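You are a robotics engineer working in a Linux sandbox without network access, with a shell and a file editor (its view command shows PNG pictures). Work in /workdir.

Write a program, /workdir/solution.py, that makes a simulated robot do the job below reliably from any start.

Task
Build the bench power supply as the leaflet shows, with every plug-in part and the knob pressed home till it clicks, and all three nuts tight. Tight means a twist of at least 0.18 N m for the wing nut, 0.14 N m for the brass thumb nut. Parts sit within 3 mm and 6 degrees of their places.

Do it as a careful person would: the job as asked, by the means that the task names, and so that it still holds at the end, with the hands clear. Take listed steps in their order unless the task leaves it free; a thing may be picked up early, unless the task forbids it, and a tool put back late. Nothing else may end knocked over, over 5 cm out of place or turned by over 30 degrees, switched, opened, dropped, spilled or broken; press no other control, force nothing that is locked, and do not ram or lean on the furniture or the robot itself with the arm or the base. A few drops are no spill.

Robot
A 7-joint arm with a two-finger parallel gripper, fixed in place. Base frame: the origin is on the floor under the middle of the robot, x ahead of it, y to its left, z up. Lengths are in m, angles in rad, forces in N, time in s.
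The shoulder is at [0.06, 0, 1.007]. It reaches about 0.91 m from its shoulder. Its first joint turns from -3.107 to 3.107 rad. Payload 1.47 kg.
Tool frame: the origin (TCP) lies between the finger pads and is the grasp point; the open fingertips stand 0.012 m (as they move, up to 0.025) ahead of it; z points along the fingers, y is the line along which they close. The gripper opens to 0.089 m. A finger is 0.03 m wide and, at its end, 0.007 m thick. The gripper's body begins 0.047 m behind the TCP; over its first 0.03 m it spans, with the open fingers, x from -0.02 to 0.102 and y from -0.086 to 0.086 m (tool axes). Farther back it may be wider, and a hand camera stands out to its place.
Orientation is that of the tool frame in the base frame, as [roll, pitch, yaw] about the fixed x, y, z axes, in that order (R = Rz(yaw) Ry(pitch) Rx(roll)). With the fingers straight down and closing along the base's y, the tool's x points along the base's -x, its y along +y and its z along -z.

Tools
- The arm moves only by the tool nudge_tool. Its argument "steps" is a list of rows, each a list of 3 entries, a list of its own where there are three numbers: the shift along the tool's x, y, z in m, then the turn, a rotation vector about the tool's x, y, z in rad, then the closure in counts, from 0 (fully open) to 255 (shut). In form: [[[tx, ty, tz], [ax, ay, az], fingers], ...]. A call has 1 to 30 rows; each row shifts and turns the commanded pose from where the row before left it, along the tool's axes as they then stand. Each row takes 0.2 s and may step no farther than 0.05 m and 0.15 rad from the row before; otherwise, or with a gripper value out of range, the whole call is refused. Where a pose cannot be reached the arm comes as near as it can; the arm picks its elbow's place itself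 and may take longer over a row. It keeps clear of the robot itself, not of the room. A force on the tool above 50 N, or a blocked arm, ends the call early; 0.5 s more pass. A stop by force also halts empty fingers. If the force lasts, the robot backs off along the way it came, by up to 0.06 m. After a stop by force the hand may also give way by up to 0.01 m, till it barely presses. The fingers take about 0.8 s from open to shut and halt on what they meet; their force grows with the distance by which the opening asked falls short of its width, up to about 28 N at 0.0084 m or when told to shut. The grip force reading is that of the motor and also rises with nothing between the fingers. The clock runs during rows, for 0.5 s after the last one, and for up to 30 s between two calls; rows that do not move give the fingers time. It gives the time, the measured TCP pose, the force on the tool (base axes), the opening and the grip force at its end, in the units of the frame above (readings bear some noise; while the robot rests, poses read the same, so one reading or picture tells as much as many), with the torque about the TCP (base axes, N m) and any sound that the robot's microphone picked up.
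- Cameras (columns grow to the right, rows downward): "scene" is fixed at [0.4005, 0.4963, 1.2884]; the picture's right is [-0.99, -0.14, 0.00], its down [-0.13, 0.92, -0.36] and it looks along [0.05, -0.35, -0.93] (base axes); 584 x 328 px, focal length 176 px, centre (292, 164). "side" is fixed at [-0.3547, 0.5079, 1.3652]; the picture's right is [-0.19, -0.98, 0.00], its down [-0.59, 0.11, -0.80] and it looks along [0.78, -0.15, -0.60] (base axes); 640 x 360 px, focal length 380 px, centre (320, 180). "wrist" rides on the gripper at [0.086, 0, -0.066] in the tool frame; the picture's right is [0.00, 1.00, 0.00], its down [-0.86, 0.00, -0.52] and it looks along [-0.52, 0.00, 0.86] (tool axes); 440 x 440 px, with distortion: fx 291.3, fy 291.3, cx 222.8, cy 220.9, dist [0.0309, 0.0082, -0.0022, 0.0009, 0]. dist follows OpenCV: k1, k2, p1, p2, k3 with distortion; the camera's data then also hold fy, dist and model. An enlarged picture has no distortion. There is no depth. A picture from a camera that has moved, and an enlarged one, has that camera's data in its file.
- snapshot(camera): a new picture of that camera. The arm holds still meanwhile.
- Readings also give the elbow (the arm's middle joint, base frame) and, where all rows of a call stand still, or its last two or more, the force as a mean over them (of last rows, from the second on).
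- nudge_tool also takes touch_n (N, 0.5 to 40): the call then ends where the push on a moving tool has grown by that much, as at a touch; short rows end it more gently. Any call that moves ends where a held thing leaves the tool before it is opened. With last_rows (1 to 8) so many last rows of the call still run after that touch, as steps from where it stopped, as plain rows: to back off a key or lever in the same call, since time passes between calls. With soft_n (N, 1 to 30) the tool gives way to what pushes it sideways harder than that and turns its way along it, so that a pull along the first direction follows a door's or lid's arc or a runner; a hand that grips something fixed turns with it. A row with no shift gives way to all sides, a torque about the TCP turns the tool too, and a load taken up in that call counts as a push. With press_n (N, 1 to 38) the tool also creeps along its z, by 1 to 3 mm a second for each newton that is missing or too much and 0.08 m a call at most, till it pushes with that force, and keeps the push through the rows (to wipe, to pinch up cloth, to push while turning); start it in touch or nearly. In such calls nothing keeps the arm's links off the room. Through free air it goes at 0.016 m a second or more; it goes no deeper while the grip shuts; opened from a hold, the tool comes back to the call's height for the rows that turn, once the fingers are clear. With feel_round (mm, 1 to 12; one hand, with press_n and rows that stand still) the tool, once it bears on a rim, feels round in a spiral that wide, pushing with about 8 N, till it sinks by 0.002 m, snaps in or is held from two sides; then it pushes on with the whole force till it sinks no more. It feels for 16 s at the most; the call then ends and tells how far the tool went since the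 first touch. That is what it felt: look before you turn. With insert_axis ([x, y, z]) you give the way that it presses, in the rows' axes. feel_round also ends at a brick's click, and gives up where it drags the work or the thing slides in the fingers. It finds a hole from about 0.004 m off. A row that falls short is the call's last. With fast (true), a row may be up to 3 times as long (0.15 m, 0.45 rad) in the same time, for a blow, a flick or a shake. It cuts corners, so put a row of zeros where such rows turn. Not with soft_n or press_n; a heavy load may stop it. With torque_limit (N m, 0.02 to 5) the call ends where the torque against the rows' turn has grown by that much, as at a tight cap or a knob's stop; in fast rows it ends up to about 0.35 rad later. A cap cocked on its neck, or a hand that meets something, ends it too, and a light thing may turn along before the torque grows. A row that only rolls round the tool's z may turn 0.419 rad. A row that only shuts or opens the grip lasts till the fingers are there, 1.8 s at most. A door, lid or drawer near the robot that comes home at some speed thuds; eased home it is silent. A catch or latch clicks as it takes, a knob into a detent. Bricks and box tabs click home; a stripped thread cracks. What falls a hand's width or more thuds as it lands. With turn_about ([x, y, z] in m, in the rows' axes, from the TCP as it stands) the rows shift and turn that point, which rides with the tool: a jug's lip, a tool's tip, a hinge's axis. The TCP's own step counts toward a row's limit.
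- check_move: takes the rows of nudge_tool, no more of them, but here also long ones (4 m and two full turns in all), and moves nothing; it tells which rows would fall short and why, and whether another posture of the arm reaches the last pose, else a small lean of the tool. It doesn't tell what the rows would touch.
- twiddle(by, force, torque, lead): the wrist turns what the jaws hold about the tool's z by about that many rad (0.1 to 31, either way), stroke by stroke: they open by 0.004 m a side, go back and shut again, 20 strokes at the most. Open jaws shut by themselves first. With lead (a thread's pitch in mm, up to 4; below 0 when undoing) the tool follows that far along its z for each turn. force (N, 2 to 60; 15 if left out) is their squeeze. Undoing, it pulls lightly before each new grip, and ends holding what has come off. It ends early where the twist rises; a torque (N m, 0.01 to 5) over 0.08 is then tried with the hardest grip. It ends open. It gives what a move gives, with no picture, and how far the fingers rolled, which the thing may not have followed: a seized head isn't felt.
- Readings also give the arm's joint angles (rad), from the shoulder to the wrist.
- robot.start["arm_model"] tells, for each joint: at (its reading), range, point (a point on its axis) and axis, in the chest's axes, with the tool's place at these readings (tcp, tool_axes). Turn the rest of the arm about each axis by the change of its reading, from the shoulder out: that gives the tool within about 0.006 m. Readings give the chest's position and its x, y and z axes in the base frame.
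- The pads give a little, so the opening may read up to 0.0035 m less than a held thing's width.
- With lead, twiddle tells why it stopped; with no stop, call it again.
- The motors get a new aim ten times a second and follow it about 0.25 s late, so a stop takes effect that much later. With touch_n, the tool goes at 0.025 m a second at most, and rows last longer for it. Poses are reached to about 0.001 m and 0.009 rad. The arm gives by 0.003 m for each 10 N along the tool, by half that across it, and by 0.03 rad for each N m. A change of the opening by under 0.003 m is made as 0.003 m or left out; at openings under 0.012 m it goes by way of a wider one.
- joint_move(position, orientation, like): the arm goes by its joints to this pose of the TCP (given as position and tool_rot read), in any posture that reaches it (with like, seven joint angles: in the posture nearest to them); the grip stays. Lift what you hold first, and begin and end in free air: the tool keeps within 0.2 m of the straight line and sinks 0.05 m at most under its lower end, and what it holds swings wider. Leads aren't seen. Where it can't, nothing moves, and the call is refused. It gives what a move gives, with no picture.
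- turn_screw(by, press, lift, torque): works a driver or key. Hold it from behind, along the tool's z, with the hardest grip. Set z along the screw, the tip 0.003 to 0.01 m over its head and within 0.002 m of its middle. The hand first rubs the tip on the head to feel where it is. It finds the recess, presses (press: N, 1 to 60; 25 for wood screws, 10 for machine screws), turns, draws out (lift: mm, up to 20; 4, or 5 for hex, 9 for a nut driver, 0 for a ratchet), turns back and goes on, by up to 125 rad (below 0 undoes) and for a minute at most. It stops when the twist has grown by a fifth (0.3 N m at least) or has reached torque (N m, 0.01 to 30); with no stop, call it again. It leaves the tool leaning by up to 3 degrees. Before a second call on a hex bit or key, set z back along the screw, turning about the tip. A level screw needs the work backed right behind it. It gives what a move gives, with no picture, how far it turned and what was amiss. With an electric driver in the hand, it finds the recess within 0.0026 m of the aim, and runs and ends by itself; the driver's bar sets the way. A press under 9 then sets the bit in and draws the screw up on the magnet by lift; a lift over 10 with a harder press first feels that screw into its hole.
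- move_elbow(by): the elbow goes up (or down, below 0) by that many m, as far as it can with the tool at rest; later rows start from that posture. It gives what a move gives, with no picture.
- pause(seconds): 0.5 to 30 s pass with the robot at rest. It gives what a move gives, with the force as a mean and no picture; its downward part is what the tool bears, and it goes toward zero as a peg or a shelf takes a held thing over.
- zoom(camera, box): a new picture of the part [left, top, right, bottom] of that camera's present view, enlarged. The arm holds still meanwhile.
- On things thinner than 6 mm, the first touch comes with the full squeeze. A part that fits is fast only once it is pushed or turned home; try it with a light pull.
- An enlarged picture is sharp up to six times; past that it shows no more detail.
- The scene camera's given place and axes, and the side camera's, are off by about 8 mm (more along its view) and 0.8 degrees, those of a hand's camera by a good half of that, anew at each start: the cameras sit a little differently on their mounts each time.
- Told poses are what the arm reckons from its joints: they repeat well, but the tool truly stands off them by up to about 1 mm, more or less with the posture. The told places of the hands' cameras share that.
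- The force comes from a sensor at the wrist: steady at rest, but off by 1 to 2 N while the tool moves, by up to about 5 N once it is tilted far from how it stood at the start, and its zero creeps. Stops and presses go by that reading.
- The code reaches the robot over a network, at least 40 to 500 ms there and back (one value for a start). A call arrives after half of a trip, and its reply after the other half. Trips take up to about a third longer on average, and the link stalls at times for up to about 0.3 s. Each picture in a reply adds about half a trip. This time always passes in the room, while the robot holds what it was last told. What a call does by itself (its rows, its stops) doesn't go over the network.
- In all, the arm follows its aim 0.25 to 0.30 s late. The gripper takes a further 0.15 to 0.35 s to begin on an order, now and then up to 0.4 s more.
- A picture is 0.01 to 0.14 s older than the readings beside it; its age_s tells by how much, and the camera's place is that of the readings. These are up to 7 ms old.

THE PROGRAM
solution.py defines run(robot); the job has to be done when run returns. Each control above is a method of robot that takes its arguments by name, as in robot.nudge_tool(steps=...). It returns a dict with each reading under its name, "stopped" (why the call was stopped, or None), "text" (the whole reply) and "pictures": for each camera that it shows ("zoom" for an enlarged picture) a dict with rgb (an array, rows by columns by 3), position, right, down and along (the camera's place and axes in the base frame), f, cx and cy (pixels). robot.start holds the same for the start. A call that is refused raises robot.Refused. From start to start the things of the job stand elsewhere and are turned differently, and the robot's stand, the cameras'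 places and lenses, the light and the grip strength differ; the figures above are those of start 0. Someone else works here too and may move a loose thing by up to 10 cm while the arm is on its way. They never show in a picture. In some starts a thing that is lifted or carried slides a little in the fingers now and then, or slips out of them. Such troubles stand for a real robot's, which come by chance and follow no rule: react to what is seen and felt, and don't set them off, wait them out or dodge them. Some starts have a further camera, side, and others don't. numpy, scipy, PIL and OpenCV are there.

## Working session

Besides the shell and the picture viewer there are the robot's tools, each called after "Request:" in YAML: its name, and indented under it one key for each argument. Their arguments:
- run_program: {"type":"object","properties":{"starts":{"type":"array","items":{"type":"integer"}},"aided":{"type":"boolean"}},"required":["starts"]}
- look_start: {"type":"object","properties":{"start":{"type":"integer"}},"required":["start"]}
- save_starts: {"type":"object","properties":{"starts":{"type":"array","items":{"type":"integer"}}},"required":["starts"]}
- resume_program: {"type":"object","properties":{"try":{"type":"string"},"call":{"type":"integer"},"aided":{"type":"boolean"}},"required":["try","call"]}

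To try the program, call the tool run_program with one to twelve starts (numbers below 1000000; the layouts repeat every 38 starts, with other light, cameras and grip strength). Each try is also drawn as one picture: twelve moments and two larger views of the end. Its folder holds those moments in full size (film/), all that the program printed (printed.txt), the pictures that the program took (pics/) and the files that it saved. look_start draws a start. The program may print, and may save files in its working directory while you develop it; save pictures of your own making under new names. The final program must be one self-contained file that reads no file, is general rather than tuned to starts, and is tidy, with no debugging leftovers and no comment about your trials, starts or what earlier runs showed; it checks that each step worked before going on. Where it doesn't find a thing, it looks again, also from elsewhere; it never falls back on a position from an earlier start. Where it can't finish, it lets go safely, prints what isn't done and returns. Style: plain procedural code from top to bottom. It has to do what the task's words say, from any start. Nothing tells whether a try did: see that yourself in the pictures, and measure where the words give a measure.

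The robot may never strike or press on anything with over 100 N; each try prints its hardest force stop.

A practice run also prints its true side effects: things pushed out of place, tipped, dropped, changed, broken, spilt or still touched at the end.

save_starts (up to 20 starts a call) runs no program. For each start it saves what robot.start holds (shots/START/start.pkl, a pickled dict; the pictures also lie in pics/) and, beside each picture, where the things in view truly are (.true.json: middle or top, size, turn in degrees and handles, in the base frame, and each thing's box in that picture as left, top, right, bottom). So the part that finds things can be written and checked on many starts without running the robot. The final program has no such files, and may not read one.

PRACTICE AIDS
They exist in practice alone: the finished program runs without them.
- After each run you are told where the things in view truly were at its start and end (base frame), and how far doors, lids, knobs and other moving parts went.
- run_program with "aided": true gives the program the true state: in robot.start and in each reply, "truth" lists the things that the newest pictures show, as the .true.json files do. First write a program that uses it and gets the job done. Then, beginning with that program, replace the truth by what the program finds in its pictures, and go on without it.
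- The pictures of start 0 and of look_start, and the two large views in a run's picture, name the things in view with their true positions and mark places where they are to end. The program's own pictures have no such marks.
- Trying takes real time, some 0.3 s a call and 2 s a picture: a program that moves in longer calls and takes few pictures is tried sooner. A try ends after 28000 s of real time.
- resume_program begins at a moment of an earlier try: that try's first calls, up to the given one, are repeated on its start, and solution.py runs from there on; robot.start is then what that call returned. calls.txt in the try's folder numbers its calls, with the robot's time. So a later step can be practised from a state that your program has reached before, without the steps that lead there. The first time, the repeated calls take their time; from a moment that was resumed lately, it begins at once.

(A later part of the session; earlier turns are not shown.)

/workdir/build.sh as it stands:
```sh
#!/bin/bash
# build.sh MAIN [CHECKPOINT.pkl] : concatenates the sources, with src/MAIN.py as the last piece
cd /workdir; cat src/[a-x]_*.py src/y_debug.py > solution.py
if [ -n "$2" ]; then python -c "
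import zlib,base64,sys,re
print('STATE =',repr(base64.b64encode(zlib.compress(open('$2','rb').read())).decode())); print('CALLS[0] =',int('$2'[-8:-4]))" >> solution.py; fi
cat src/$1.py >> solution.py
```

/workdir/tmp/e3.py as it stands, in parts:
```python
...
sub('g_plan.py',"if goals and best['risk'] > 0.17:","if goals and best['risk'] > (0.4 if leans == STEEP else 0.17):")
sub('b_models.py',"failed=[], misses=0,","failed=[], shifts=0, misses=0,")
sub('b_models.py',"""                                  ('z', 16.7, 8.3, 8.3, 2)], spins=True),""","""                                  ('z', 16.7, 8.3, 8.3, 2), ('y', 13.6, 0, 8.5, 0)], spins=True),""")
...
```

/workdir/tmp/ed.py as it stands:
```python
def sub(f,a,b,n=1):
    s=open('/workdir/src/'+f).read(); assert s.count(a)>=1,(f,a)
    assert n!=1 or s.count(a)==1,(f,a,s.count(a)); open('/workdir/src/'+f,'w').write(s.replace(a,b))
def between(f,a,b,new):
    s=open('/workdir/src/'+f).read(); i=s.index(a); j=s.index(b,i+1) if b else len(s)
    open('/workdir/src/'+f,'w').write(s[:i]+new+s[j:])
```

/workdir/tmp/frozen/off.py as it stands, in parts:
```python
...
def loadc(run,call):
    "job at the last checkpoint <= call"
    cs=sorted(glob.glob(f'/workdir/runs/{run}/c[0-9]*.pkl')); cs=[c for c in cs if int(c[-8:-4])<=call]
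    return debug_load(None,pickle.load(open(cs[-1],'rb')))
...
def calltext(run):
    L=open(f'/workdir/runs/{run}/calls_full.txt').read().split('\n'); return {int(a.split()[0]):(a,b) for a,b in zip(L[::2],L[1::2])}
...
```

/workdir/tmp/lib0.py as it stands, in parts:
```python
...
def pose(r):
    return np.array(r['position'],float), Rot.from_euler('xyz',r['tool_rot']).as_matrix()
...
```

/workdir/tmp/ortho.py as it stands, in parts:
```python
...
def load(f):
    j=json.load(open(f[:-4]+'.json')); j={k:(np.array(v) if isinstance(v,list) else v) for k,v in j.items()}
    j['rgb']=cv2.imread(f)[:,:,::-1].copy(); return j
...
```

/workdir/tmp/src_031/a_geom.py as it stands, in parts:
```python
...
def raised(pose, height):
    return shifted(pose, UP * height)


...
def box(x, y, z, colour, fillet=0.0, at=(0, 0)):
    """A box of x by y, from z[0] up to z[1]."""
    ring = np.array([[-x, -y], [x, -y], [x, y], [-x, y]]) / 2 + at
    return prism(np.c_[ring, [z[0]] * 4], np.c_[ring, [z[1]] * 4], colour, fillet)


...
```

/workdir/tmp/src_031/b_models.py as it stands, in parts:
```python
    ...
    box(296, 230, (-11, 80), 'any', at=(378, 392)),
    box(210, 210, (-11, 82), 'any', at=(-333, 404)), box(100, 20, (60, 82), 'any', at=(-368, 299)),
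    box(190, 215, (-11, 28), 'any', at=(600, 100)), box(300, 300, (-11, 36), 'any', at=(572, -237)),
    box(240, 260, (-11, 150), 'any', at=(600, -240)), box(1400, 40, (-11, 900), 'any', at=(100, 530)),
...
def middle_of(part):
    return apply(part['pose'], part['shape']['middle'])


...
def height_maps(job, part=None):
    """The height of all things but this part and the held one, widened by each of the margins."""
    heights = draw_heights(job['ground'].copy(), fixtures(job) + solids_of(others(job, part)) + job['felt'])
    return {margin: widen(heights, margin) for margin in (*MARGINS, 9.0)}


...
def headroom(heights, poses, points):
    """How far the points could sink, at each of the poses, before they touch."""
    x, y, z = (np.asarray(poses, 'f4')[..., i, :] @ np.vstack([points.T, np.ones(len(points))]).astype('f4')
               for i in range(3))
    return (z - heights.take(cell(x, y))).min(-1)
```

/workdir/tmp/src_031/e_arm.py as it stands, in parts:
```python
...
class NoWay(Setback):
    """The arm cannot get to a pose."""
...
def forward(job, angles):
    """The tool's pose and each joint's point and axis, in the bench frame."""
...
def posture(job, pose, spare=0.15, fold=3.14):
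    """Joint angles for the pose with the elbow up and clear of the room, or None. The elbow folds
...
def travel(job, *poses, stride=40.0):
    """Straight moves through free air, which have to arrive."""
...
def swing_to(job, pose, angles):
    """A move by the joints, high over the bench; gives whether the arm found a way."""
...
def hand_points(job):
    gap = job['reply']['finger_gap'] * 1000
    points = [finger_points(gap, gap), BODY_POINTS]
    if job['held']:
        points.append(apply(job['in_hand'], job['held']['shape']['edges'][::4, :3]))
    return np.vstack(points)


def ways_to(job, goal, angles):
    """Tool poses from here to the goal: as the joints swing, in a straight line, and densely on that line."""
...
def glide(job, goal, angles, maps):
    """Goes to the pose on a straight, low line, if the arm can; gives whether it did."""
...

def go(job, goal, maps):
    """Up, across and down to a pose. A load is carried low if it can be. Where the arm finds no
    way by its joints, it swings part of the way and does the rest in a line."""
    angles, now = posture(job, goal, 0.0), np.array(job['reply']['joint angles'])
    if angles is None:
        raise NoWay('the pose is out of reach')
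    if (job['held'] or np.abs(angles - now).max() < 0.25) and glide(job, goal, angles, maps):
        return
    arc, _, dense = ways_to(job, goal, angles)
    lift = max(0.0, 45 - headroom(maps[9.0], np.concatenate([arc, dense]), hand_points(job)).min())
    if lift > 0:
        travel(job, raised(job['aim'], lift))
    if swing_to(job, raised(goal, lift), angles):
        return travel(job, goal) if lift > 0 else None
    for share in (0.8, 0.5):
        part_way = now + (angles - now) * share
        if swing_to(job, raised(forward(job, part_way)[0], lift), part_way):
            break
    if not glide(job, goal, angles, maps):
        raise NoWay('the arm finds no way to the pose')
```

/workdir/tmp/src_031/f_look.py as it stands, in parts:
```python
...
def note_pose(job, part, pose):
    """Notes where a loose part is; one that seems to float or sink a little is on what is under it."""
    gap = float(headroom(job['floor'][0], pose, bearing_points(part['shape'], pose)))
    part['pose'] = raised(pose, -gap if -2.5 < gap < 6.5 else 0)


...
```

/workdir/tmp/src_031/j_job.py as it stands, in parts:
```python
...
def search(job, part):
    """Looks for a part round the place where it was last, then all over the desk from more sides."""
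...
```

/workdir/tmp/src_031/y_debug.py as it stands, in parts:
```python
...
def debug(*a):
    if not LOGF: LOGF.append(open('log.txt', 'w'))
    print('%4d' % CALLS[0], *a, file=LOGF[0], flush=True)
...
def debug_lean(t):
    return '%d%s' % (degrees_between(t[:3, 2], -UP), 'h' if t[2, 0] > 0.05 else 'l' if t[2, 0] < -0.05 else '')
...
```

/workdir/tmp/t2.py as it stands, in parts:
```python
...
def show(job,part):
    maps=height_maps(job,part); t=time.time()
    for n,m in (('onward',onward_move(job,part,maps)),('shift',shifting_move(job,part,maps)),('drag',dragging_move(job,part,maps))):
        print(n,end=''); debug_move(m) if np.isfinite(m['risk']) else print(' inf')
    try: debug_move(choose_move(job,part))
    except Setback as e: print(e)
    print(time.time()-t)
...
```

```bash
cd /workdir && cat src/f_look.py src/y_debug.py; sed -n 1,60p src/a_geom.py
```

```text
# ---------------------------------------------------------------- looking

def camera_of(job, told):
    return inverse(job['bench']) @ told @ job['mount']


def make_view(job, picture, distance):
    axes = Rotation.from_matrix(np.array([picture['right'], picture['down'], picture['along']]).T)
    told = frame(np.array(picture['position']) * 1000, axes.as_matrix())
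    gap = job['reply']['finger_gap'] * 1000
    return dict(rgb=picture['rgb'], f=picture['f'], told=told, range=distance, camera=camera_of(job, told),
                centre=np.array([picture['cx'], picture['cy']]) - 0.5,
                screens=moved(finger_solids(gap), tool_pose(job)))


def look(job, target=None, radius=None):
    """An enlarged picture of the hand's camera, of all within the radius round the target."""
    lens = job['lens']
    size = lens['rgb'].shape[0]
    half, middle, distance = size / 2, np.array([size, size]) / 2, 450.0
    if target is not None:
        x, y, z = apply(inverse(tool_pose(job) @ LENS @ job['mount']), target)
        distance = float(np.linalg.norm([x, y, z]))
        half = np.clip(lens['f'] * radius * distance / z ** 2, size / 12, half)
        middle = np.clip(np.array([x, y]) * lens['f'] / z + [lens['cx'], lens['cy']], half, size - half)
    (left, top), side = (middle - half).astype(int).tolist(), int(2 * half)
    picture = job['robot'].zoom(camera='wrist', box=[left, top, left + side, top + side])['pictures']['zoom']
    job['tool'] = shifted(job['tool'], np.array(picture['position']) * 1000 - apply(job['tool'], LENS[:3, 3]))
    return make_view(job, picture, distance)


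def viewpoint(target, eye, heading, dip=8.0):
    """The tool pose that puts the camera at the eye, on the heading's side of the hand."""
    along = unit(target - eye)
    right = unit(np.cross(along, heading))
    axes = np.array([right, np.cross(along, right), along]).T @ turn((1, 0, 0), -dip)
    return frame(eye, axes) @ inverse(LENS)


def go_to_see(job, target, distance, bearing, slant, maps, heading=None):
    """Brings the camera near the wanted line of sight; bearing 0 is from beyond the target."""
    outward = unit((target - shoulder(job)) * [1, 1, 0])
    wanted = turn(UP, bearing) @ (outward * np.sin(np.radians(slant)) + UP * np.cos(np.radians(slant)))
    side = (bearing + 180) % 360 - 180
    headings = [turn(UP, yaw) @ outward
                for yaw in (np.clip(side, -110, 110) if slant > 25 else 0, np.clip(side, -50, 50), 0)]
    for retreat in (0.0, 0.15, -0.15, 0.3, -0.3, 0.45, 0.6):
        eye = target + unit(wanted - outward * retreat) * distance
        for ahead in headings if heading is None else [heading, *headings]:
            pose = viewpoint(target, eye, ahead)
            if headroom(maps[9.0], pose, hand_points(job)) > 20 and posture(job, pose, fold=2.72) is not None:
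                with suppress(NoWay):
                    return go(job, pose, maps)
    raise Setback('no place to look from')


def oblongs_in(view):
    """Poses that the board would have if it were one of the large orange oblongs in the view, the
    neatest first. The camera's colour cast is not known yet, so several depths of orange are tried."""
    red, green, blue = np.moveaxis(blurred(view['rgb']) + 5, 2, 0)
    eye, axes, found = view['camera'][:3, 3], view['camera'][:3, :3], []
    for depth in (1.7, 2.1, 2.6, 3.2, 3.9):
        orange = ((red > depth * blue) & (red > 1.15 * green) & (green > 1.2 * blue)).astype('u1')
        orange = cv2.morphologyEx(orange, cv2.MORPH_CLOSE, np.ones((5, 5)))
        for contour in cv2.findContours(orange, cv2.RETR_EXTERNAL, cv2.CHAIN_APPROX_NONE)[0]:
            if cv2.contourArea(contour) > 5000 and within(view, contour, 2).all():
                rays = np.c_[(contour[:, 0] - view['centre']) / view['f'], np.ones(len(contour))] @ axes.T
                rim = (1000 * rays[:, :2] / -rays[:, 2:]).astype('f4')
                middle, sides, angle = cv2.minAreaRect(rim)
                place = eye + np.r_[middle, -1000] * (262 + 164) / sum(sides)
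                if 1.46 < max(sides) / min(sides) < 1.74:
                    found.append((cv2.contourArea(rim) / np.prod(sides),
                                  frame(place, turn(UP, angle + 90 * (sides[1] > sides[0])))))
    return [pose for fill, pose in sorted(found, key=lambda f: -f[0]) if fill > 0.7]


def level(pose):
    return pose[:2, 2] * 2000


def align(job, shape, pose, views, shift, yaw):
    """Fits a level shape whose pose is known to within about this shift (mm) and yaw (degrees)."""
    for view in views:
        expect(job, view, [])
    poses, scores = climb(np.array([pose] * 4), shape['middle'], lambda p: colour_scores(shape, p, views)[0],
                          shift, (0, 0, yaw), 16)
    return fit_edges(shape, poses[scores.argmax()], views, (2, 1.5, 1, 0.8), belief=level)


def move_frame(job, change, views=()):
    """Takes a pose of the bench frame as its new origin."""
    job['bench'], job['aim'] = job['bench'] @ change, inverse(change) @ job['aim']
    for view in views:
        view.update(screens=moved(view['screens'], inverse(change)), camera=camera_of(job, view['told']))
        view.pop('table', None)


def recognise_board(job, board):
    """Makes the board the origin of the bench frame, if its sockets are where they belong. The plate
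    on either side of it tells the camera's colour cast."""
    view, sockets, before, guesses = look(job, board[:3, 3], 170), job['sockets'], job['bench'], []
    beside = lattice(np.r_[-176:-146:3, 149:179:3], np.arange(-80, 81, 4), [-12])
    plate = np.median(colours_along(view, project(view, apply(board, beside))[0][None], 0.7)[0], 0) / PLATE
    job['cast'] = plate / plate[1]
    for yaw in (0, 180):
        guess = before @ board @ frame(axes=turn(UP, yaw)) @ frame(-BOARD_MIDDLE)
        move_frame(job, inverse(job['bench']) @ guess, [view])
        pose = align(job, sockets, frame(), [view], 6.0, 1.5)
        guesses.append((merit(sockets, pose, [view], [])['colour'], guess @ pose))
    share, best = max(guesses, key=lambda g: g[0])
    debug('board', [round(g[0], 2) for g in guesses])
    move_frame(job, inverse(job['bench']) @ (best if share > 0.4 else before))
    return share > 0.4


def find_bench(job):
    """Looks round from high up till the board is seen."""
    centre = shoulder(job)
    for radius, height in ((470, 260), (380, 330), (560, 220)):
        for bearing in (22, 60, -20, -65):
            outward = turn(UP, bearing) @ [1, 0, 0]
            eye = centre + outward * (radius - 60) + UP * height
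            pose = viewpoint(centre + outward * radius - UP * 250, eye, outward)
            angles = posture(job, pose, fold=2.72)
            if angles is None:
                continue
            lift = centre[2] + 80 - tool_pose(job)[2, 3]
            if lift > 0:
                travel(job, raised(tool_pose(job), lift))
            if swing_to(job, pose, angles) and any(recognise_board(job, board) for board in oblongs_in(look(job))[:3]):
                job['skyline'] = widen(job['ground'], 45)
                return
    raise Setback('the board is nowhere to be seen')


def fit_mount(job, views):
    """Finds the camera's error on its mount and the board's pose that make the views agree.
    Each view may also be shifted a little, as the arm's own error differs with its posture."""
    sockets = job['sockets']
    poses = [align(job, sockets, frame(), [view], 6.0, 1.0) for view in views]
    stiffness = np.r_[[0.2] * 3, [60] * 3, [0.2] * 3, [60] * 3, [2.0] * 3 * len(views)]
    for reach in (20.0, 3.0, 2.0, 2.0, 1.5, 1.0, 0.8):
        matches = [match_edges(sockets, p, v, min(reach, 1.0), v['screens']) for p, v in zip(poses, views)]

        def placed(x):
            return [v['camera'] @ inverse(twist(x[6:12])) @ inverse(v['camera']) @ shifted(twist(x[:6]), s)
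                    for v, s in zip(views, x[12:].reshape(-1, 3))]

        step = solve(lambda x: np.concatenate([misfit(m, p) for m, p in zip(matches, placed(x))]),
                     np.concatenate([m['strength'] * m['length'] for m in matches]), len(stiffness), reach,
                     lambda x: np.r_[x * stiffness, 20 * level(job['bench'] @ twist(x[:6]))])
        job['mount'] = job['mount'] @ twist(step[6:12])
        move_frame(job, twist(step[:6]), views)
        poses = [frame(shift) for shift in step[12:].reshape(-1, 3)]
    support = [edge_share(sockets, pose, [view]) for pose, view in zip(poses, views)]
    debug('calibrate', np.round(support, 2), np.round(job['mount'][:3, 3], 2), np.round(np.degrees(rotation_vector(job['mount'])), 2), np.round(job['bench'][:3, 3], 2), np.round(np.degrees(rotation_vector(job['bench'])), 2), np.round(np.linalg.norm(step[12:].reshape(-1, 3), axis=1), 2))
    return np.median(support) > 0.6 and np.median(np.abs(step[12:])) < 1.0


def calibrate(job):
    """Looks at the board from all sides, to learn how the camera sits on its mount."""
    maps = height_maps(job)
    for distance in (290, 320, 260):
        views = []
        for bearing, slant in ((0, 0), (100, 42), (60, 30), (180, 15), (-60, 30), (-100, 42)):
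            go_to_see(job, BOARD_MIDDLE, distance, bearing, slant, maps)
            views.append(look(job, BOARD_MIDDLE, 125))
        if fit_mount(job, views):
            return
    raise Setback('the views of the board do not agree')


def fit_plate(job, views):
    """Makes the plate the origin of the bench frame; the board has some play on it."""
    plate = align(job, job['holders'], frame(), views, 1.5, 1.0)
    plate[2, 3] = 0.0
    debug('plate', np.round(plate[:3, 3], 2), np.round(np.degrees(rotation_vector(plate)), 2), round(np.divide(*edge_support(job['holders'], plate, views)), 2))
    move_frame(job, plate, views)
    job['board'] = inverse(plate)
    job['floor'] = floor_of(job)


ZONES = np.array([(-285, 100, 0), (10, 100, 0), (325, 100, 0)], float)
FAR_ZONES = np.array([(-300, 60, 0), (0, 140, 0), (300, 140, 0), (560, 40, 0)], float)
DESK = ((-445, -85), (720, 280))

# The order in which parts are sought, the plainest first, and the stretch of x to try first.
SEARCH = {
    'meter panel': (-110, 110),
    **dict.fromkeys(['transformer', 'rubber pad', 'clamp disc', 'rectifier', 'yellow fuse', 'red fuse',
                     'knob', 'wing nut'], (-445, -100)),
    **dict.fromkeys(['regulator card', 'capacitor', 'purple relay', 'orange relay', 'white relay',
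                     'terminal block', 'thumb nut', 'spacer'], (100, 520)),
}


def survey_views(job, middle, bearings):
    """Pictures of a third of the desk, in four tiles from each of the sides."""
    maps, views = height_maps(job), []
    for bearing in bearings:
        go_to_see(job, middle, 420, bearing, 17, maps, heading=(0, 1, 0))
        views += [look(job, middle + (x, y, 0), 108) for x in (-92, 92) for y in (-92, 92)]
    return views


def convincing(job, part, found, edges=0.45):
    """Whether what was found has the part's edges and colours, and is not in the place of another."""
    if found is None or found['edges'] < edges or found['colour'] < np.clip(0.8 - 1.5 * found['edges'], -0.4, -0.1):
        return False
    points = apply(found['pose'], part['shape']['body'])
    solids = near(solids_of(others(job, part)), points.mean(0), 100)
    return inside(solids, points, -1.0).mean() < 0.1 and height_at(job['ground'], points.mean(0)) < 1


def note_pose(job, part, pose):
    """Notes where a loose part is; one that seems to float or sink a little is on what is under it."""
    gap = float(headroom(job['floor'][0], pose, bearing_points(part['shape'], pose)))
    part['pose'] = raised(pose, -gap if -2.5 < gap < 6.5 else 0)


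def survey(job):
    """Finds the plate and the parts, each first on its own side and then anywhere."""
    views = [survey_views(job, middle, (-90, 90)) for middle in ZONES]
    fit_plate(job, sum(views, []))
    for anywhere in (False, True):
        for part in sorted(job['parts'], key=lambda p: list(SEARCH).index(p['name'])):
            left, right = (DESK[0][0], DESK[1][0]) if anywhere else SEARCH[part['name']]
            if part['pose'] is None:
                shown = [v for middle, some in zip(ZONES, views) if left < middle[0] < right for v in some]
                found = find_part(job, part, shown, (left, DESK[0][1]), (right, DESK[1][1]))
                debug_found('survey', job, part, found, shown)
                part['last'] = np.array([(left + right) / 2, 100, 0])
                if convincing(job, part, found):
                    note_pose(job, part, found['pose'])


def new_job(robot):
    """All that is known about the job. The told places of the tool and of its camera differ by an
    offset; the camera's are the ones used."""
    ground = draw_heights(np.full(MAP_SIZE, DESK_TOP, 'f4'), GROUND + FURNITURE)
    lens, told = robot.start['pictures']['wrist'], told_pose(robot.start)
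    offset = np.array(lens['position']) * 1000 - apply(told, LENS[:3, 3])
    return dict(robot=robot, reply=robot.start, arm=arm_model(robot.start), lens=lens, offset=offset,
                tool=shifted(told, offset), aim=shifted(told, offset), gap=OPEN, held=None, clicks=0,
                bench=frame(), board=frame(), mount=frame(), cast=np.ones(3), parts=make_parts(),
                sockets=make_shape(SOCKETS, 2.5, 3000), holders=make_shape(HOLDERS, 2.0, 1500),
                ground=ground, skyline=np.full(MAP_SIZE, -1e4, 'f4'), felt=[])


import pickle, time, zlib, base64
LOGF, SHOTS, CALLS = [], [], [0]
np.set_printoptions(suppress=True, precision=2, linewidth=200)
def debug(*a):
    if not LOGF: LOGF.append(open('log.txt', 'w'))
    print('%4d' % CALLS[0], *a, file=LOGF[0], flush=True)
def slim(v):
    return {k: x for k, x in v.items() if k in ('rgb', 'f', 'told', 'camera', 'centre', 'screens', 'range')}
class Counted:
    def __init__(self, robot): self.r = robot; self.start = robot.start; self.Refused = robot.Refused
    def __getattr__(self, name):
        def call(**k):
            CALLS[0] += 1
            r = getattr(self.r, name)(**k)
            with open('calls_full.txt', 'a') as f: print(CALLS[0], name, {a: (b if a != 'steps' else len(b)) for a, b in k.items()}, '\n   ', ' | '.join(r['text'].split('\n')), file=f)
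            return r
        return call
def debug_lean(t):
    return '%d%s' % (degrees_between(t[:3, 2], -UP), 'h' if t[2, 0] > 0.05 else 'l' if t[2, 0] < -0.05 else '')
def debug_move(m):
    debug(' move', m['part']['name'], m['purpose'], '%.2f' % m['risk'], debug_lean(m['tool']), debug_lean(m['end']), 'w', m['width'], 'drop', m['drop'], m['gaps'], 'tcp in part', apply(inverse(m['part']['pose']), m['tool'][:3, 3]), 'to', m['pose'][:3, 3])
def debug_rep(job, tag):
    r = job['reply']; t = tool_pose(job)
    debug('  ', tag, (t @ job['in_hand'] if job['held'] else t)[:3, 3], 'aim', (job['aim'] - t)[:3, 3], r['ft_force'], r['wrist_torque'], r['finger_gap'], [l[:60] for l in r['text'].split('\n')[10:] if not l.startswith(('chest', 'joint', 'elbow'))])
def debug_shot(tag, view, shape, pose, screens=(), whole=True):
    size = 220
    c, d = project(view, apply(pose, shape['middle'])); h = shape['radius'] * 1.3 * view['f'] / d
    if whole: c, h = np.array([220, 220]), 220
    k = size / 2 / h; M = np.array([[k, 0, size / 2 - k * c[0]], [0, k, size / 2 - k * c[1]]])
    im = cv2.warpAffine(np.ascontiguousarray(view['rgb'][..., ::-1]), M, (size, size), flags=cv2.INTER_CUBIC)
    pts = outline(shape, pose, view, [*screens, *view['screens']])[1]
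    for p in project(view, apply(pose, pts))[0] * k + M[:, 2]:
        cv2.circle(im, tuple(np.round(p).astype(int).tolist()), 0, (255, 0, 255) if shape.get('colour') not in ('purple', 'red', 'rubber') else (0, 255, 0), -1)
    t = '%d %s' % (CALLS[0], tag); cv2.putText(im, t, (2, 11), 0, 0.4, (0, 0, 0), 2); cv2.putText(im, t, (2, 11), 0, 0.4, (0, 255, 255), 1)
    SHOTS.append(1); cv2.imwrite('s%03d_%s.jpg' % (len(SHOTS), tag.split()[0].split('*')[0]), im, [1, 92])
def debug_found(tag, job, part, found, views, before=None, axes=None):
    if found is None: return debug(' ', tag, part['name'], 'NONE')
    pose = found['pose']; before = part['pose'] if before is None else before; m = apply(pose, part['shape']['middle'])
    A = np.eye(3) if axes is None else axes[:3, :3]
    change = '' if before is None else ((m - apply(before, part['shape']['middle'])) @ A, np.degrees(rotation_vector(pose[:3, :3] @ before[:3, :3].T)) @ A)
    debug(' ', tag, part['name'], 'c%.2f e%.2f' % (found['colour'], found['edges']), '' if found['flat'] else 'LEAN', m, 'up', pose[2, :3], *change)
    vs = sorted(seeing(views, m), key=lambda v: -v['f'] / v['range'] if tag != 'survey' else np.abs(project(v, m)[0] - 220).max())
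    if vs: debug_shot('%s %.2f %.2f' % (tag, found['colour'], found['edges']), vs[0], part['shape'], pose, whole=False)
    if tag not in ('survey', 'review') and (found['edges'] < 0.7 or KEEP): pickle.dump(dict(views=[slim(v) for v in views], state=debug_state(job), index=[p is part for p in job['parts']].index(True), found=found, before=before, tool=tool_pose(job)), open('v%04d_%s.pkl' % (CALLS[0], tag.split('*')[0]), 'wb'))
def debug_state(job):
    s = {k: v for k, v in job.items() if k not in ('robot', 'move', 'parts', 'held', 'sockets', 'holders', 'ground', 'skyline', 'floor', 'lens', 'reply', 'likeness')}
    s['likeness_edges'] = job['likeness']['edges'] if job['held'] else None
    s['lens'] = dict({k: v for k, v in job['lens'].items() if k in ('f', 'cx', 'cy')}, rgb=np.zeros((440, 1), 'u1'))
    s['reply'] = {k: v for k, v in job['reply'].items() if k != 'pictures'}
    s['parts'] = [{k: p[k] for k in p if k not in ('shape', 'seat', 'entry', 'fixing')} for p in job['parts']]
    s['held'] = next((i for i, p in enumerate(job['parts']) if p is job['held']), None)
    s['move'] = job.get('move') and dict(job['move'], part=None)
    return s
T0 = time.time()
def debug_save(job, tag=''):
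    debug('CHECKPOINT', tag, 'clock %.0f cpu %.0f real %.0f mem %d' % (job['reply']['clock'], time.process_time(), time.time() - T0, __import__('resource').getrusage(0).ru_maxrss // 1024)); pickle.dump(debug_state(job), open('c%04d.pkl' % CALLS[0], 'wb'))
def debug_load(robot, s):
    if isinstance(s, str): s = pickle.loads(zlib.decompress(base64.b64decode(s)))
    ground = draw_heights(np.full(MAP_SIZE, DESK_TOP, 'f4'), GROUND + FURNITURE)
    job = dict(s, robot=robot, parts=make_parts(), sockets=make_shape(SOCKETS, 2.5, 3000), holders=make_shape(HOLDERS, 2.0, 1500), ground=ground, skyline=widen(ground, 45))
    for p, q in zip(job['parts'], s['parts']): p.update(q)
    job['held'] = None if s['held'] is None else job['parts'][s['held']]; job['floor'] = floor_of(job); job.setdefault('tool', told_pose(job['reply'])); job.setdefault('felt', []); job.setdefault('clicks', 0)
    if job.get('move'): job['move']['part'] = job['held']
    if job['held']: job['likeness'] = dict(job['held']['shape'], edges=s['likeness_edges']) if 'likeness_edges' in s else job['held']['shape']
    return job
STATE = None
KEEP = False
from contextlib import suppress

import cv2
import numpy as np
from scipy.spatial.transform import Rotation

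UP = np.array([0.0, 0.0, 1.0])
OPEN = 89.0


# ---------------------------------------------------------------- poses

def unit(v):
    v = np.asarray(v, float)
    return v / np.maximum(np.linalg.norm(v, axis=-1, keepdims=True), 1e-12)


def lattice(xs, ys, zs):
    return np.stack(np.meshgrid(xs, ys, zs), -1).reshape(-1, 3).astype(float)


def turn(axis, degrees):
    return Rotation.from_rotvec(unit(axis) * np.radians(degrees)).as_matrix()


def frame(position=(0, 0, 0), axes=np.eye(3)):
    pose = np.eye(4)
    pose[:3, :3], pose[:3, 3] = axes, position
    return pose


def inverse(pose):
    return frame(-pose[:3, :3].T @ pose[:3, 3], pose[:3, :3].T)


def apply(pose, points):
    return np.asarray(points, float) @ pose[:3, :3].T + pose[:3, 3]


def shifted(pose, offset):
    return frame(offset) @ pose


def raised(pose, height):
    return shifted(pose, UP * height)


def twist(step):
    """The pose made by a shift (mm) and a rotation vector (rad)."""
    return frame(step[:3], Rotation.from_rotvec(step[3:]).as_matrix())


def rotation_vector(axes):
    return Rotation.from_matrix(axes[:3, :3]).as_rotvec()


def degrees_between(a, b):
    return np.degrees(np.arccos(np.clip(unit(a) @ unit(b), -1, 1)))
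```

```bash
cd /workdir/tmp && cat t2.py ed.py off.py | head -120; cat lg.sh cc.py
```

```text
from off import *
S.debug=lambda *a:print(*a)
def show(job,part):
    maps=height_maps(job,part); t=time.time()
    for n,m in (('onward',onward_move(job,part,maps)),('shift',shifting_move(job,part,maps)),('drag',dragging_move(job,part,maps))):
        print(n,end=''); debug_move(m) if np.isfinite(m['risk']) else print(' inf')
    try: debug_move(choose_move(job,part))
    except Setback as e: print(e)
    print(time.time()-t)
if __name__=='__main__':
    d,job,part,views=loadv('/workdir/runs/029_start8/v0601_search.pkl'); job['floor']=floor_of(job); note_pose(job,part,d['found']['pose']); print(part['pose'])
    h=height_maps(job)[0.7]; x,y=(np.array([292,140])-MAP_CORNER).astype(int)
    cv2.imwrite('t.png',cv2.resize(cv2.applyColorMap(np.clip((h[y-110:y+130,x-130:x+130]+11)*5,0,255).astype('u1')[::-1],cv2.COLORMAP_JET),None,fx=2,fy=2))
    pass
    job=loadc('029_start10',926); part=job['parts'][16]; part['pose']=frame((-0.86,47.88,0)); show(job,part)
    job=loadc('029_start6',153); part=job['parts'][3]; d=pickle.load(open(sorted(glob.glob('/workdir/runs/029_start6/v0164*'))[0],'rb')); note_pose(job,part,d['found']['pose']); print(middle_of(part)); show(job,part)
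    job=loadc('029_start6',126); part=job['parts'][3];  show(job,part)
def sub(f,a,b,n=1):
    s=open('/workdir/src/'+f).read(); assert s.count(a)>=1,(f,a)
    assert n!=1 or s.count(a)==1,(f,a,s.count(a)); open('/workdir/src/'+f,'w').write(s.replace(a,b))
def between(f,a,b,new):
    s=open('/workdir/src/'+f).read(); i=s.index(a); j=s.index(b,i+1) if b else len(s)
    open('/workdir/src/'+f,'w').write(s[:i]+new+s[j:])
# offline helpers
import sys,pickle,glob,json,time,os,numpy as np,cv2
sys.path.insert(0,'/workdir')
import solution as S
from solution import *
np.set_printoptions(suppress=True,precision=2,linewidth=170)
class R: pass
def fatten(v):
    return dict(v)
def mkjob(s):
    r=R(); r.start=pickle.load(open(f'/workdir/shots/{s%38 if s%38<20 else 0}/start.pkl','rb')); return new_job(r)
def overlay(view,items,scale=2,screens=()):
    im=cv2.resize(view['rgb'][...,::-1],None,fx=scale,fy=scale,interpolation=cv2.INTER_CUBIC)
    for shape,pose,*col in items:
        seen,pts=outline(shape,pose,view,screens)
        for p in (project(view,apply(pose,pts))[0]+0.5)*scale-0.5:
            cv2.circle(im,tuple(np.round(p).astype(int)),0 if scale<3 else 1,col[0] if col else (255,0,255),-1)
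    return im
def crop(view,shape,pose,size=150,r=None):
    c,d=project(view,apply(pose,shape['middle'])); h=(r or shape['radius']*1.35)*view['f']/d; k=size/2/h
    M=np.array([[k,0,size/2-k*c[0]],[0,k,size/2-k*c[1]]])
    im=cv2.warpAffine(np.ascontiguousarray(view['rgb'][...,::-1]),M,(size,size),flags=cv2.INTER_CUBIC)
    seen,pts=outline(shape,pose,view)
    for p in project(view,apply(pose,pts))[0]*k+M[:,2]:
        cv2.circle(im,tuple(np.round(p).astype(int)),0,(255,0,255) if shape.get('colour') not in('purple','red') else (0,255,0),-1)
    return im
def sheet(ims,n,out='/workdir/tmp/t.png'):
    h=max(i.shape[0] for i in ims); w=max(i.shape[1] for i in ims)
    o=np.zeros((h*((len(ims)+n-1)//n),w*n,3),np.uint8)
    for k,i in enumerate(ims): o[k//n*h:k//n*h+i.shape[0],k%n*w:k%n*w+i.shape[1]]=i
    cv2.imwrite(out,o)
def label(im,t,y=11):
    cv2.putText(im,t,(2,y),0,0.38,(0,0,0),2); cv2.putText(im,t,(2,y),0,0.38,(0,255,255),1); return im
def picview(job,path,gap=89,dist=300.):
    d=json.load(open(path[:-4]+'.json')); d['rgb']=cv2.imread(path)[...,::-1].copy()
    axes=Rotation.from_matrix(np.array([d['right'],d['down'],d['along']]).T).as_matrix()
    tool=frame(np.array(d['position'])*1000,axes)@inverse(frame((85.7,0.9,-67.3),LENS[:3,:3]))
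    job['reply']=dict(position=tool[:3,3]/1000,tool_rot=Rotation.from_matrix(tool[:3,:3]).as_euler('xyz'),finger_gap=gap/1000)
    return make_view(job,d,dist)
def loadv(f):
    d=pickle.load(open(f,'rb')); job=debug_load(None,d['state']); return d,job,job['parts'][d['index']],[fatten(v) for v in d['views']]
def old(v):
    R=np.array(v['R']); R=R if R[2,2]<0 and abs(np.linalg.det(R)-1)<.01 else R
    return fatten(dict(rgb=v['rgb'],f=v['f'],centre=np.array([v['cx'],v['cy']])-0.5,camera=frame(v['c'],R),screens=[],range=200.))
import re
def loadc(run,call):
    "job at the last checkpoint <= call"
    cs=sorted(glob.glob(f'/workdir/runs/{run}/c[0-9]*.pkl')); cs=[c for c in cs if int(c[-8:-4])<=call]
    return debug_load(None,pickle.load(open(cs[-1],'rb')))
def zmap(run):
    calls=[int(l.split()[0]) for l in open(f'/workdir/runs/{run}/calls_full.txt') if re.match(r'\d+ zoom',l)]
    pics=sorted(glob.glob(f'/workdir/runs/{run}/pics/*_zoom.png'),key=lambda p:int(os.path.basename(p).split('_')[0]))
    return dict(zip(calls,pics[len(pics)-len(calls):] if len(pics)>len(calls) else pics))
def calltext(run):
    L=open(f'/workdir/runs/{run}/calls_full.txt').read().split('\n'); return {int(a.split()[0]):(a,b) for a,b in zip(L[::2],L[1::2])}
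def zooms(run,a,b): return [k for k in zmap(run) if a<=k<=b]
def callview(job,run,call,target=None):
    L=calltext(run); k=call
    while k not in L or 'finger_gap' not in L[k][1]: k-=1
    g=lambda n: json.loads(re.search(n+r': (\[.*?\]|\S+)',L[k][1])[1])
    job['reply']=dict(position=g('position'),tool_rot=g('tool_rot'),finger_gap=g('finger_gap')); job['reply']['joint angles']=g('joint angles')
    job['tool']=shifted(told_pose(job['reply']),job['offset'])
    p=zmap(run)[call][:-4]; d=json.load(open(p+'.json')); d['rgb']=cv2.imread(p+'.png')[...,::-1].copy()
    job['tool']=shifted(job['tool'],np.array(d['position'])*1000-apply(job['tool'],LENS[:3,3]))
    v=make_view(job,d,450.)
    if target is not None: v['range']=float(np.linalg.norm(v['camera'][:3,3]-target))
    return v
#!/bin/bash
# lg.sh RUN FROM TO [exclude-regex] [width]
awk -v a=$2 -v b=$3 '$1>=a && $1<=b' /workdir/runs/$1/log.txt | grep -v -E "${4:-creep|review}" | sed -E 's/\[ +/[/g; s/ +\]/]/g; s/ +/ /g; s/tcp in part/@/; s/\. /. /g' | cut -c1-${5:-150}
import sys,re
run,a,b=sys.argv[1],int(sys.argv[2]),int(sys.argv[3])
L=open(f'/workdir/runs/{run}/calls_full.txt').read().split('\n')
for h,t in zip(L[::2],L[1::2]):
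    n=int(h.split()[0])
    if a<=n<=b:
        f=[x.strip() for x in t.split(' | ')]
        keep=[x for x in f if not x.startswith(('clock','tool_rot','chest','elbow','mean force','wrist_torque','grip_force','joints allow','picture')) and x]
        print(re.sub(r"nudge_tool |'|[{}]|position.*like|orientation.*",'',h)[:70],'|',' '.join(keep).replace('position: ','').replace('ft_force: ','F').replace('finger_gap: ','g').replace('joint angles: ','q').replace(', ',' ')[:int(sys.argv[4]) if len(sys.argv)>4 else 230])
```

```bash
cd /workdir && ./build.sh z_dev && cd tmp && python cc.py 031_start58 376 390 330; ./lg.sh 031_start58 360 395
```

```text
376 zoom camera: wrist, box: [157, 235, 286, 364]  | 3.41 times; it has an f cx and cy of its own
377 steps: 2  | [0.4223 0.1652 0.8146] F[-0.3 0.0 -0.2] g0.0326 q[2.203 -0.463 -1.969 2.981 -0.023 -0.698 -0.623]
378 steps: 6, touch_n: 3.0  | [0.4218 0.1653 0.8079] F[-0.4 0.2 -0.1] g0.0326 q[2.258 -0.501 -2.021 2.972 -0.003 -0.73 -0.66]
379 steps: 7, touch_n: 3.0  | [0.4219 0.165 0.7829] F[-0.1 0.2 -0.6] g0.0326 q[2.393 -0.641 -2.168 2.939 0.026 -0.831 -0.768]
380 steps: 3, touch_n: 3.0  | [0.4223 0.1645 0.7795] F[0.0 0.1 -0.1] g0.0326 q[2.405 -0.658 -2.183 2.934 0.026 -0.841 -0.78]
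381 steps: 2  | [0.4224 0.1646 0.7796] F[0.0 -0.2 0.0] g0.0248 q[2.405 -0.658 -2.183 2.934 0.026 -0.841 -0.78]
382 zoom camera: wrist, box: [128, 199, 313, 384]  | 2.39 times; it has an f cx and cy of its own
383 steps: 5, touch_n: 20.0  | [0.4218 0.1652 0.7942] F[-0.1 -0.1 -0.6] g0.0248 q[2.339 -0.579 -2.103 2.957 0.026 -0.789 -0.73]
384 check_move steps: 12  | would fall short: row 8 9 10 11 12 (row 8: joint 1 at its end (1 is at the shoulder); short by 0.027 m and 0.122 rad; another posture of the arm reaches the last pose)
385 steps: 3  | [0.4223 0.1647 0.8495] F[-0.3 0.2 -0.5] g0.0248 q[1.724 -0.318 -1.532 3.004 -0.202 -0.529 -0.4]
386 joint_move : [1.2849955751967745, 0.6888532562272455, -0.001103842 | [0.2865 0.4166 0.8385] F[2.1 -2.7 -0.8] g0.0248 q[1.302 0.536 -0.354 1.705 0.298 1.391 0.171] stops so far: 1 the hardest at 50 N stopped: the force on the tool passed its limit at 50 N (the readings are from after the stop); the commanded pose is now the measured one
387 steps: 8, touch_n: 12.0  | [0.2872 0.4168 0.8713] F[0.1 0.0 -0.8] g0.0248 q[1.299 0.485 -0.358 1.677 0.278 1.457 0.19] stops so far: 1 the hardest at 50 N
388 check_move steps: 12  | every row is in reach
389 steps: 24  | [0.0722 0.4314 0.8122] F[0.0 -0.1 -0.3] g0.0248 q[2.232 0.131 -0.461 2.531 -1.421 0.649 2.405] stops so far: 1 the hardest at 50 N
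390 steps: 7, touch_n: 4.0  | [0.0724 0.432 0.788] F[-0.2 0.0 -0.5] g0.0248 q[2.217 0.222 -0.45 2.508 -1.478 0.611 2.498] stops so far: 1 the hardest at 50 N
 365 press 9 {'feel_round': 2.0} [19.71 216.07 13.26] aim [0. 0. 0.] [-0.3, -0.1, 0.6] [0.01, -0.04, 0.01] 0.0248 ['the tool went since the first touc
 366 ease [19.64 216.43 13.16] aim [0.07 -0.35 -0.] [-0.5, -0.5, 2.0] [0.0, -0.01, 0.01] 0.0248 []
 366 in 0 1.06 drop 0.0 [0.08 -0.32]
 367 press 23 {'soft_n': 3} [19.34 216.54 11.77] aim [0.24 -0.06 0.02] [-0.9, -0.5, 21.4] [0.01, -0.03, -0.01] 0.0248 ['heard: snap']
 368 ease [19.42 216.48 11.76] aim [0.24 -0.2 0.04] [4.7, 4.7, -0.5] [0.25, -0.21, 0.0] 0.0248 []
 370 CHECKPOINT capacitor clock 556 cpu 69 real 964 mem 273
 370 move capacitor turn 0.32 43h 45l w 25 drop 0.0 [32. 32.] @ [-6.31 15.09 33.61] to [-222. -16. 0.]
 376 close capacitor c0.89 e0.91 [212.78 42.66 12.51] up [-0. 1. -0.] [0.24 -0.1 -0.3] [-1.2 -22.69 0.99]
 376 move capacitor turn 0.35 45h 45l w 25 drop 0.0 [32. 32.] @ [-0. 16.62 38.12] to [-222. -16. 0.]
 381 grip 25 24.8 27.5 [0.0, -0.2, 0.0] short -0.69 False
 382 ref capacitor c0.00 e0.92 [213.51 42.81 12.44] up [0. 1. -0.] [0.17 -0.1 0.16] [0.02 -0. -0.02]
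 386 SETBACK capacitor the move was stopped: the force on the tool passed its limit at 50 N (the readings are from after the stop); the commanded pose
 386 CHECKPOINT setback clock 579 cpu 71 real 993 mem 273
 391 down -2.73 False
 394 move capacitor turn 0.10 45h 44l w 25 drop 0.0 [32. 32.] @ [-0.04 16.62 38.12] to [-348. 104. 0.]
```

```bash
cd /workdir/tmp && cat > t3.py <<'E'
from off import *
job=loadc('031_start58',386)
L=calltext('031_start58')
print(L[386][0][:400])
q0=np.array([1.724,-0.318,-1.532,3.004,-0.202,-0.529,-0.4]); q1=np.array(json.loads(re.search(r"'like': (\[.*?\])",L[386][0])[1])); qs=np.array([1.302,0.536,-0.354,1.705,0.298,1.391,0.171])
print(q1); print((qs-q0)/(q1-q0))
maps=height_maps(job); hp=hand_points(job)
for t in np.linspace(0,1,11):
    p,pts,_=forward(job,q0+(q1-q0)*t); print(round(t,1),p[:3,3],debug_lean(p),headroom(maps[9.0],p,hp).round(1), headroom(maps[0.7],p,hp).round(1), 'wrist',pts[5], 'elb',pts[3])
p,pts,_=forward(job,qs); print('stop',p[:3,3],debug_lean(p),headroom(maps[9.0],p,hp),pts[5])
E
python t3.py
```

```text
386 joint_move {'position': [0.09851556244442147, 0.45273889711458387, 0.8625032350238654], 'like': [1.2849955751967745, 0.6888532562272455, -0.0011038425781533035, 1.6031109375415307, 0.3831461651594887, 1.555403095925714, 0.4072793452437642], 'orientation': [3.141367924628886, 0.7854119486091551, 0.7283171413708225]} 
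[ 1.28  0.69 -0.    1.6   0.38  1.56  0.41]
[0.96 0.85 0.77 0.93 0.85 0.92 0.71]
0.0 [211.71  26.52  97.53] 44h 62.5 69.0 wrist [ 162.02 -193.55  223.31] elb [ 175.54 -356.77  533.91]
0.1 [221.52  59.06 104.23] 39h 66.3 70.7 wrist [ 173.26 -149.12  249.33] elb [ 146.1  -339.3   543.25]
0.2 [216.32  89.77 111.49] 33h 76.0 76.0 wrist [ 169.73 -103.27  276.67] elb [ 117.16 -319.78  548.06]
0.3 [194.75 116.55 114.9 ] 26h 76.2 76.2 wrist [151.43 -57.52 300.76] elb [  89.37 -298.64  548.36]
0.4 [157.38 136.54 111.41] 19h 63.3 69.7 wrist [119.81 -13.75 318.11] elb [  63.34 -276.35  544.26]
0.5 [106.35 146.45 100.13] 11h 28.6 36.3 wrist [ 77.43  25.99 326.79] elb [  39.54 -253.44  536.02]
0.6 [ 44.88 143.34  82.8 ] 4 8.6 9.2 wrist [ 27.42  59.82 326.61] elb [  18.37 -230.44  523.99]
0.7 [-23.07 125.48  63.66] 8l -5.6 1.2 wrist [-26.84  86.4  318.96] elb [   0.1  -207.87  508.63]
0.8 [-93.14  93.25  48.69] 19l -52.0 -36.7 wrist [-82.08 105.31 306.48] elb [ -15.14 -186.18  490.45]
0.9 [-160.73   49.7    44.39] 31l -9.5 -8.9 wrist [-135.29  117.23  292.41] elb [ -27.29 -165.77  470.  ]
1.0 [-221.04    0.59   56.12] 44l 17.6 17.6 wrist [-183.76  123.98  279.97] elb [ -36.39 -146.94  447.84]
stop [-63.08 108.71  86.13] 26l -18.133556 [-48.44 148.8  340.89]
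```

```bash
cd /workdir/tmp && cat > e1.py <<'E'
from ed import *
sub('b_models.py',"""    box(210, 210, (-11, 82), 'any', at=(-333, 404)), box(100, 20, (60, 82), 'any', at=(-368, 299)),
""","""    box(210, 210, (-11, 82), 'any', at=(-333, 407)),
""")
between('e_arm.py','def go(job',None,'''def rise_for_swing(job, goal, maps):
    """Lifts the hand till its swing to the goal, raised alike, clears all; gives how far. The arm's
    posture changes as it rises, so the swing is then reckoned anew."""
    lift = 0.0
    for spare in (0, 20):
        angles = posture(job, raised(goal, lift), 0.0)
        if angles is not None:
            arc, _, dense = ways_to(job, raised(goal, lift), angles)
            wanting = 45 - headroom(maps[9.0], np.concatenate([arc, dense]), hand_points(job)).min()
            if wanting > spare:
                debug('  lift', spare, round(wanting)) if spare else None
                travel(job, raised(job['aim'], wanting))
                lift += wanting
    return lift


def go(job, goal, maps):
    """Up, across and down to a pose. A load is carried low if it can be. Where the arm finds no
    way by its joints, it swings part of the way and does the rest in a line."""
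    angles, now = posture(job, goal, 0.0), np.array(job['reply']['joint angles'])
    if angles is None:
        raise NoWay('the pose is out of reach')
    if (job['held'] or np.abs(angles - now).max() < 0.25) and glide(job, goal, angles, maps):
        return
    lift = rise_for_swing(job, goal, maps)
    if swing_to(job, raised(goal, lift), angles):
        return travel(job, goal) if lift > 0 else None
    for share in (0.8, 0.5):
        part_way = now + (angles - now) * share
        if swing_to(job, raised(forward(job, part_way)[0], lift), part_way):
            break
    if not glide(job, goal, angles, maps):
        raise NoWay('the arm finds no way to the pose')
''')
E
python e1.py && cd .. && ./build.sh z_dev && cd tmp && cat > t3.py <<'E'
from off import *
job=loadc('031_start58',386)
L=calltext('031_start58')
q0=np.array([1.724,-0.318,-1.532,3.004,-0.202,-0.529,-0.4]); q1=np.array(json.loads(re.search(r"'like': (\[.*?\])",L[386][0])[1])); qs=np.array([1.302,0.536,-0.354,1.705,0.298,1.391,0.171])
g=forward(job,q1)[0]; q2=posture(job,raised(g,55),0.0); print(q2,(qs-q0)/(q2-q0))
maps=height_maps(job); hp=hand_points(job)
for t in np.linspace(0,1,11):
    p,pts,_=forward(job,q0+(q2-q0)*t); print(round(t,1),p[:3,3],debug_lean(p),headroom(maps[9.0],p,hp).round(1), headroom(maps[0.7],p,hp).round(1))
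import t2
job=loadc('031_start58',1181); print(job['parts'][19]['pose'], job['parts'][19]['last'])
E
python t3.py; grep -n "knob" /workdir/runs/031_start58/log.txt | cut -c1-140 | tail -8
```

```text
[ 1.28  0.6  -0.    1.58  0.38  1.66  0.45] [0.95 0.93 0.77 0.91 0.86 0.88 0.68]
0.0 [211.71  26.52  97.53] 44h 62.5 69.0
0.1 [220.52  59.4  104.2 ] 39h 66.6 70.5
0.2 [214.57  90.01 112.57] 32h 76.9 76.9
0.3 [192.29 116.31 118.58] 26h 79.6 79.6
0.4 [154.1  135.59 119.31] 19h 72.0 77.4
0.5 [102.1  144.76 113.91] 10h 41.4 47.4
0.6 [ 39.65 141.1  103.92] 2 29.6 29.7
0.7 [-28.93 123.09  93.19] 8l 24.2 30.7
0.8 [-98.76  91.21  87.14] 20l -9.3 10.9
0.9 [-164.58   48.5    91.59] 32l 37.8 38.4
1.0 [-221.04    0.59  111.12] 44l 72.6 72.6
[[  -1.     -0.      0.08 -311.66]
 [   0.08   -0.      1.    270.64]
 [   0.      1.      0.     -0.02]
 [   0.      0.      0.      1.  ]] [-272.5  100.     0. ]
748:1215   search knob c0.72 e0.67 LEAN [-309.89  278.89   -0.21] up [-0.41  0.91  0.02]
749:1215 SETBACK knob there is no room to take hold of it 
752:1226   search knob c0.71 e0.66 LEAN [-309.95  278.45   -0.18] up [0.83 0.56 0.01]
753:1226   search knob c0.73 e0.65  [-309.99  278.44   -0.17] up [0. 1. 0.]
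754:1226 SETBACK knob there is no room to take hold of it 
757:1237   search knob c0.78 e0.67 LEAN [-309.96  278.73   -0.19] up [-0.38  0.93  0.04]
758:1237   search knob c0.78 e0.67 LEAN [-310.06  278.77   -0.3 ] up [-0.45  0.89  0.04]
759:1237 SETBACK knob there is no room to take hold of it 
```

```bash
cd /workdir/tmp && cat > t3.py <<'E'
from off import *
import t2
for c in (1181,1215,1226,1237):
    job=loadc('031_start58',c); part=job['parts'][19]
    if part['pose'] is None:
        fs=sorted(glob.glob('/workdir/runs/031_start58/v%04d_search.pkl'%c)); 
        if not fs: continue
        d=pickle.load(open(fs[0],'rb')); note_pose(job,part,d['found']['pose'])
    print(c,middle_of(part)); t2.show(job,part)
E
python t3.py; grep -n "knob" /workdir/runs/031_start58/log.txt | cut -c1-140 | head -8;  sed -n 125,160p ../src/b_models.py
```

```text
1181 [-311.01  279.09   -0.02]
onward inf
shift move knob shift 0.35 14l 14l w 22.1 drop 0.0 [29.1 29.1] tcp in part [ 0.   20.38  5.51] to [-312.94  131.58   10.98]
drag inf
 move knob shift 0.44 14l 14l w 22.1 drop 0.0 [29.1 29.1] tcp in part [ 0.   20.38  5.51] to [-318.62  134.71   10.98]
2.1961514949798584
1215 [-309.89  278.89    0.04]
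onward inf
shift move knob shift 0.33 29l 28l w 22.1 drop 0.0 [29.1 29.1] tcp in part [-9.32 20.8   2.18] to [-312.95  131.58   10.98]
drag inf
 move knob shift 0.43 29l 28l w 22.1 drop 0.0 [29.1 29.1] tcp in part [-9.32 20.8   2.18] to [-318.63  134.72   10.98]
2.9132399559020996
1226 [-309.99  278.44   -0.02]
onward inf
shift move knob shift 0.29 28l 28l w 22.1 drop 0.0 [29.1 29.1] tcp in part [ 0.   21.75  2.73] to [-312.95  131.58   10.98]
drag inf
 move knob shift 0.39 28l 28l w 22.1 drop 0.0 [29.1 29.1] tcp in part [ 0.   21.75  2.73] to [-318.63  134.72   10.98]
1.4358558654785156
1237 [-310.06  278.77    0.15]
onward inf
shift move knob shift 0.27 30h 28h w 22.1 drop 0.0 [29.1 29.1] tcp in part [-9.77 19.44  2.73] to [-312.95  131.58   10.98]
drag inf
 move knob shift 0.37 30h 28h w 22.1 drop 0.0 [29.1 29.1] tcp in part [-9.77 19.44  2.73] to [-318.63  134.72   10.98]
1.6839852333068848
11:  47   survey knob c0.63 e0.67  [-311.01  279.09    0.01] up [0. 1. 0.]
734:1182 SETBACK knob there is no room to take hold of it 
737:1193   search knob c0.79 e0.71 LEAN [-309.98  278.65    0.2 ] up [0.01 1.   0.03]
738:1193   search knob c0.78 e0.71 LEAN [-310.    278.65    0.2 ] up [0.   1.   0.03]
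739:1193 SETBACK knob there is no room to take hold of it 
742:1204   search knob c0.74 e0.66 LEAN [-309.87  278.83   -0.2 ] up [-0.41  0.91  0.03]
743:1204   search knob c0.74 e0.67 LEAN [-309.93  278.79   -0.04] up [-0.24  0.97  0.03]
744:1204 SETBACK knob there is no room to take hold of it 
    box(33.8, 33.8, (12, 28), 'ivory', at=(-30, 216)),
    box(17.9, 65.9, (12, 28), 'ivory', at=(114, 206)),
    box(18.8, 36.8, (12, 28), 'card', at=(116, 132)),
    *[rod(31.2, (12, 24.2), 'mirror', at=(x, 216)) for x in (20, 64)],
    *[hole(28.7, 24.2, (x, 216), 'mirror') for x in (20, 64)],
    *[rod(4.9, (12, 59), 'mirror', 1.0, at=(x, 100), sides=12) for x in (-75, 75)],
    rod(5.9, (12, 57), 'mirror', 1.0, at=(-97, 209), sides=12),
]
BOARD = [box(268, 170, (0, 10), 'steel', at=BOARD_MIDDLE[:2]),
         box(262, 164, (10, 12), 'board', at=BOARD_MIDDLE[:2])]
HOLDERS = [
    *[box(27, 34, (0, 8), 'black', at=(x, 215)) for x in (200, 260, 320)],
    *[box(35, 15, (0, 8), 'black', at=(-200, y)) for y in (90, 145)],
    box(19, 37, (0, 8), 'black', at=(345, 30)), box(34, 34, (0, 8), 'black', at=(-265, 210)),
    box(18, 66, (0, 8), 'black', at=(345, 130)),
]
RESTS = [
    *[box(20, 8, (0, 6), 'wood', at=(x, y)) for x in (-124, 124) for y in (73, 251.5)],
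    *[box(8, 20, (0, 6), 'wood', at=(x, y)) for x in (-139, 139) for y in (86, 238.5)],
    *[rod(5.5, (0, 10), 'wood', at=(x, 69), sides=8) for x in (187, 241)],
    *[rod(30, (0, 10), 'wood', at=(-340, y)) for y in (30, 210)],
    *[rod(5.5, (10, 18), 'wood', at=(-340, y), sides=8) for y in (30, 210)],
    *[box(12.4, 36, (0, 10), 'wood', at=(x, 0)) for x in (-50, 50)],
]
DESK_TOP = -11.0
GROUND = [box(1310, 600, (-30, DESK_TOP - 0.1), 'wood', at=(211, 218)),
          box(872, 590, (-20, DESK_TOP), 'mat', at=(-2, 217)),
          box(792, 305, (DESK_TOP, -0.1), 'wood', at=(0, 108.5)),
          box(786, 299, (-1, 0), 'plate', at=(0, 108.5))]
FURNITURE = [
    prism([(-214, 277, -11), (214, 277, -11), (214, 430, -11), (-214, 430, -11)],
          [(-214, 423, 255), (214, 423, 255), (214, 430, 255), (-214, 430, 255)], 'any'),
    box(296, 230, (-11, 80), 'any', at=(378, 392)),
    box(210, 210, (-11, 82), 'any', at=(-333, 407)),
    box(190, 215, (-11, 28), 'any', at=(600, 100)), box(300, 300, (-11, 36), 'any', at=(572, -237)),
    box(240, 260, (-11, 150), 'any', at=(600, -240)), box(1400, 40, (-11, 900), 'any', at=(100, 530)),
```

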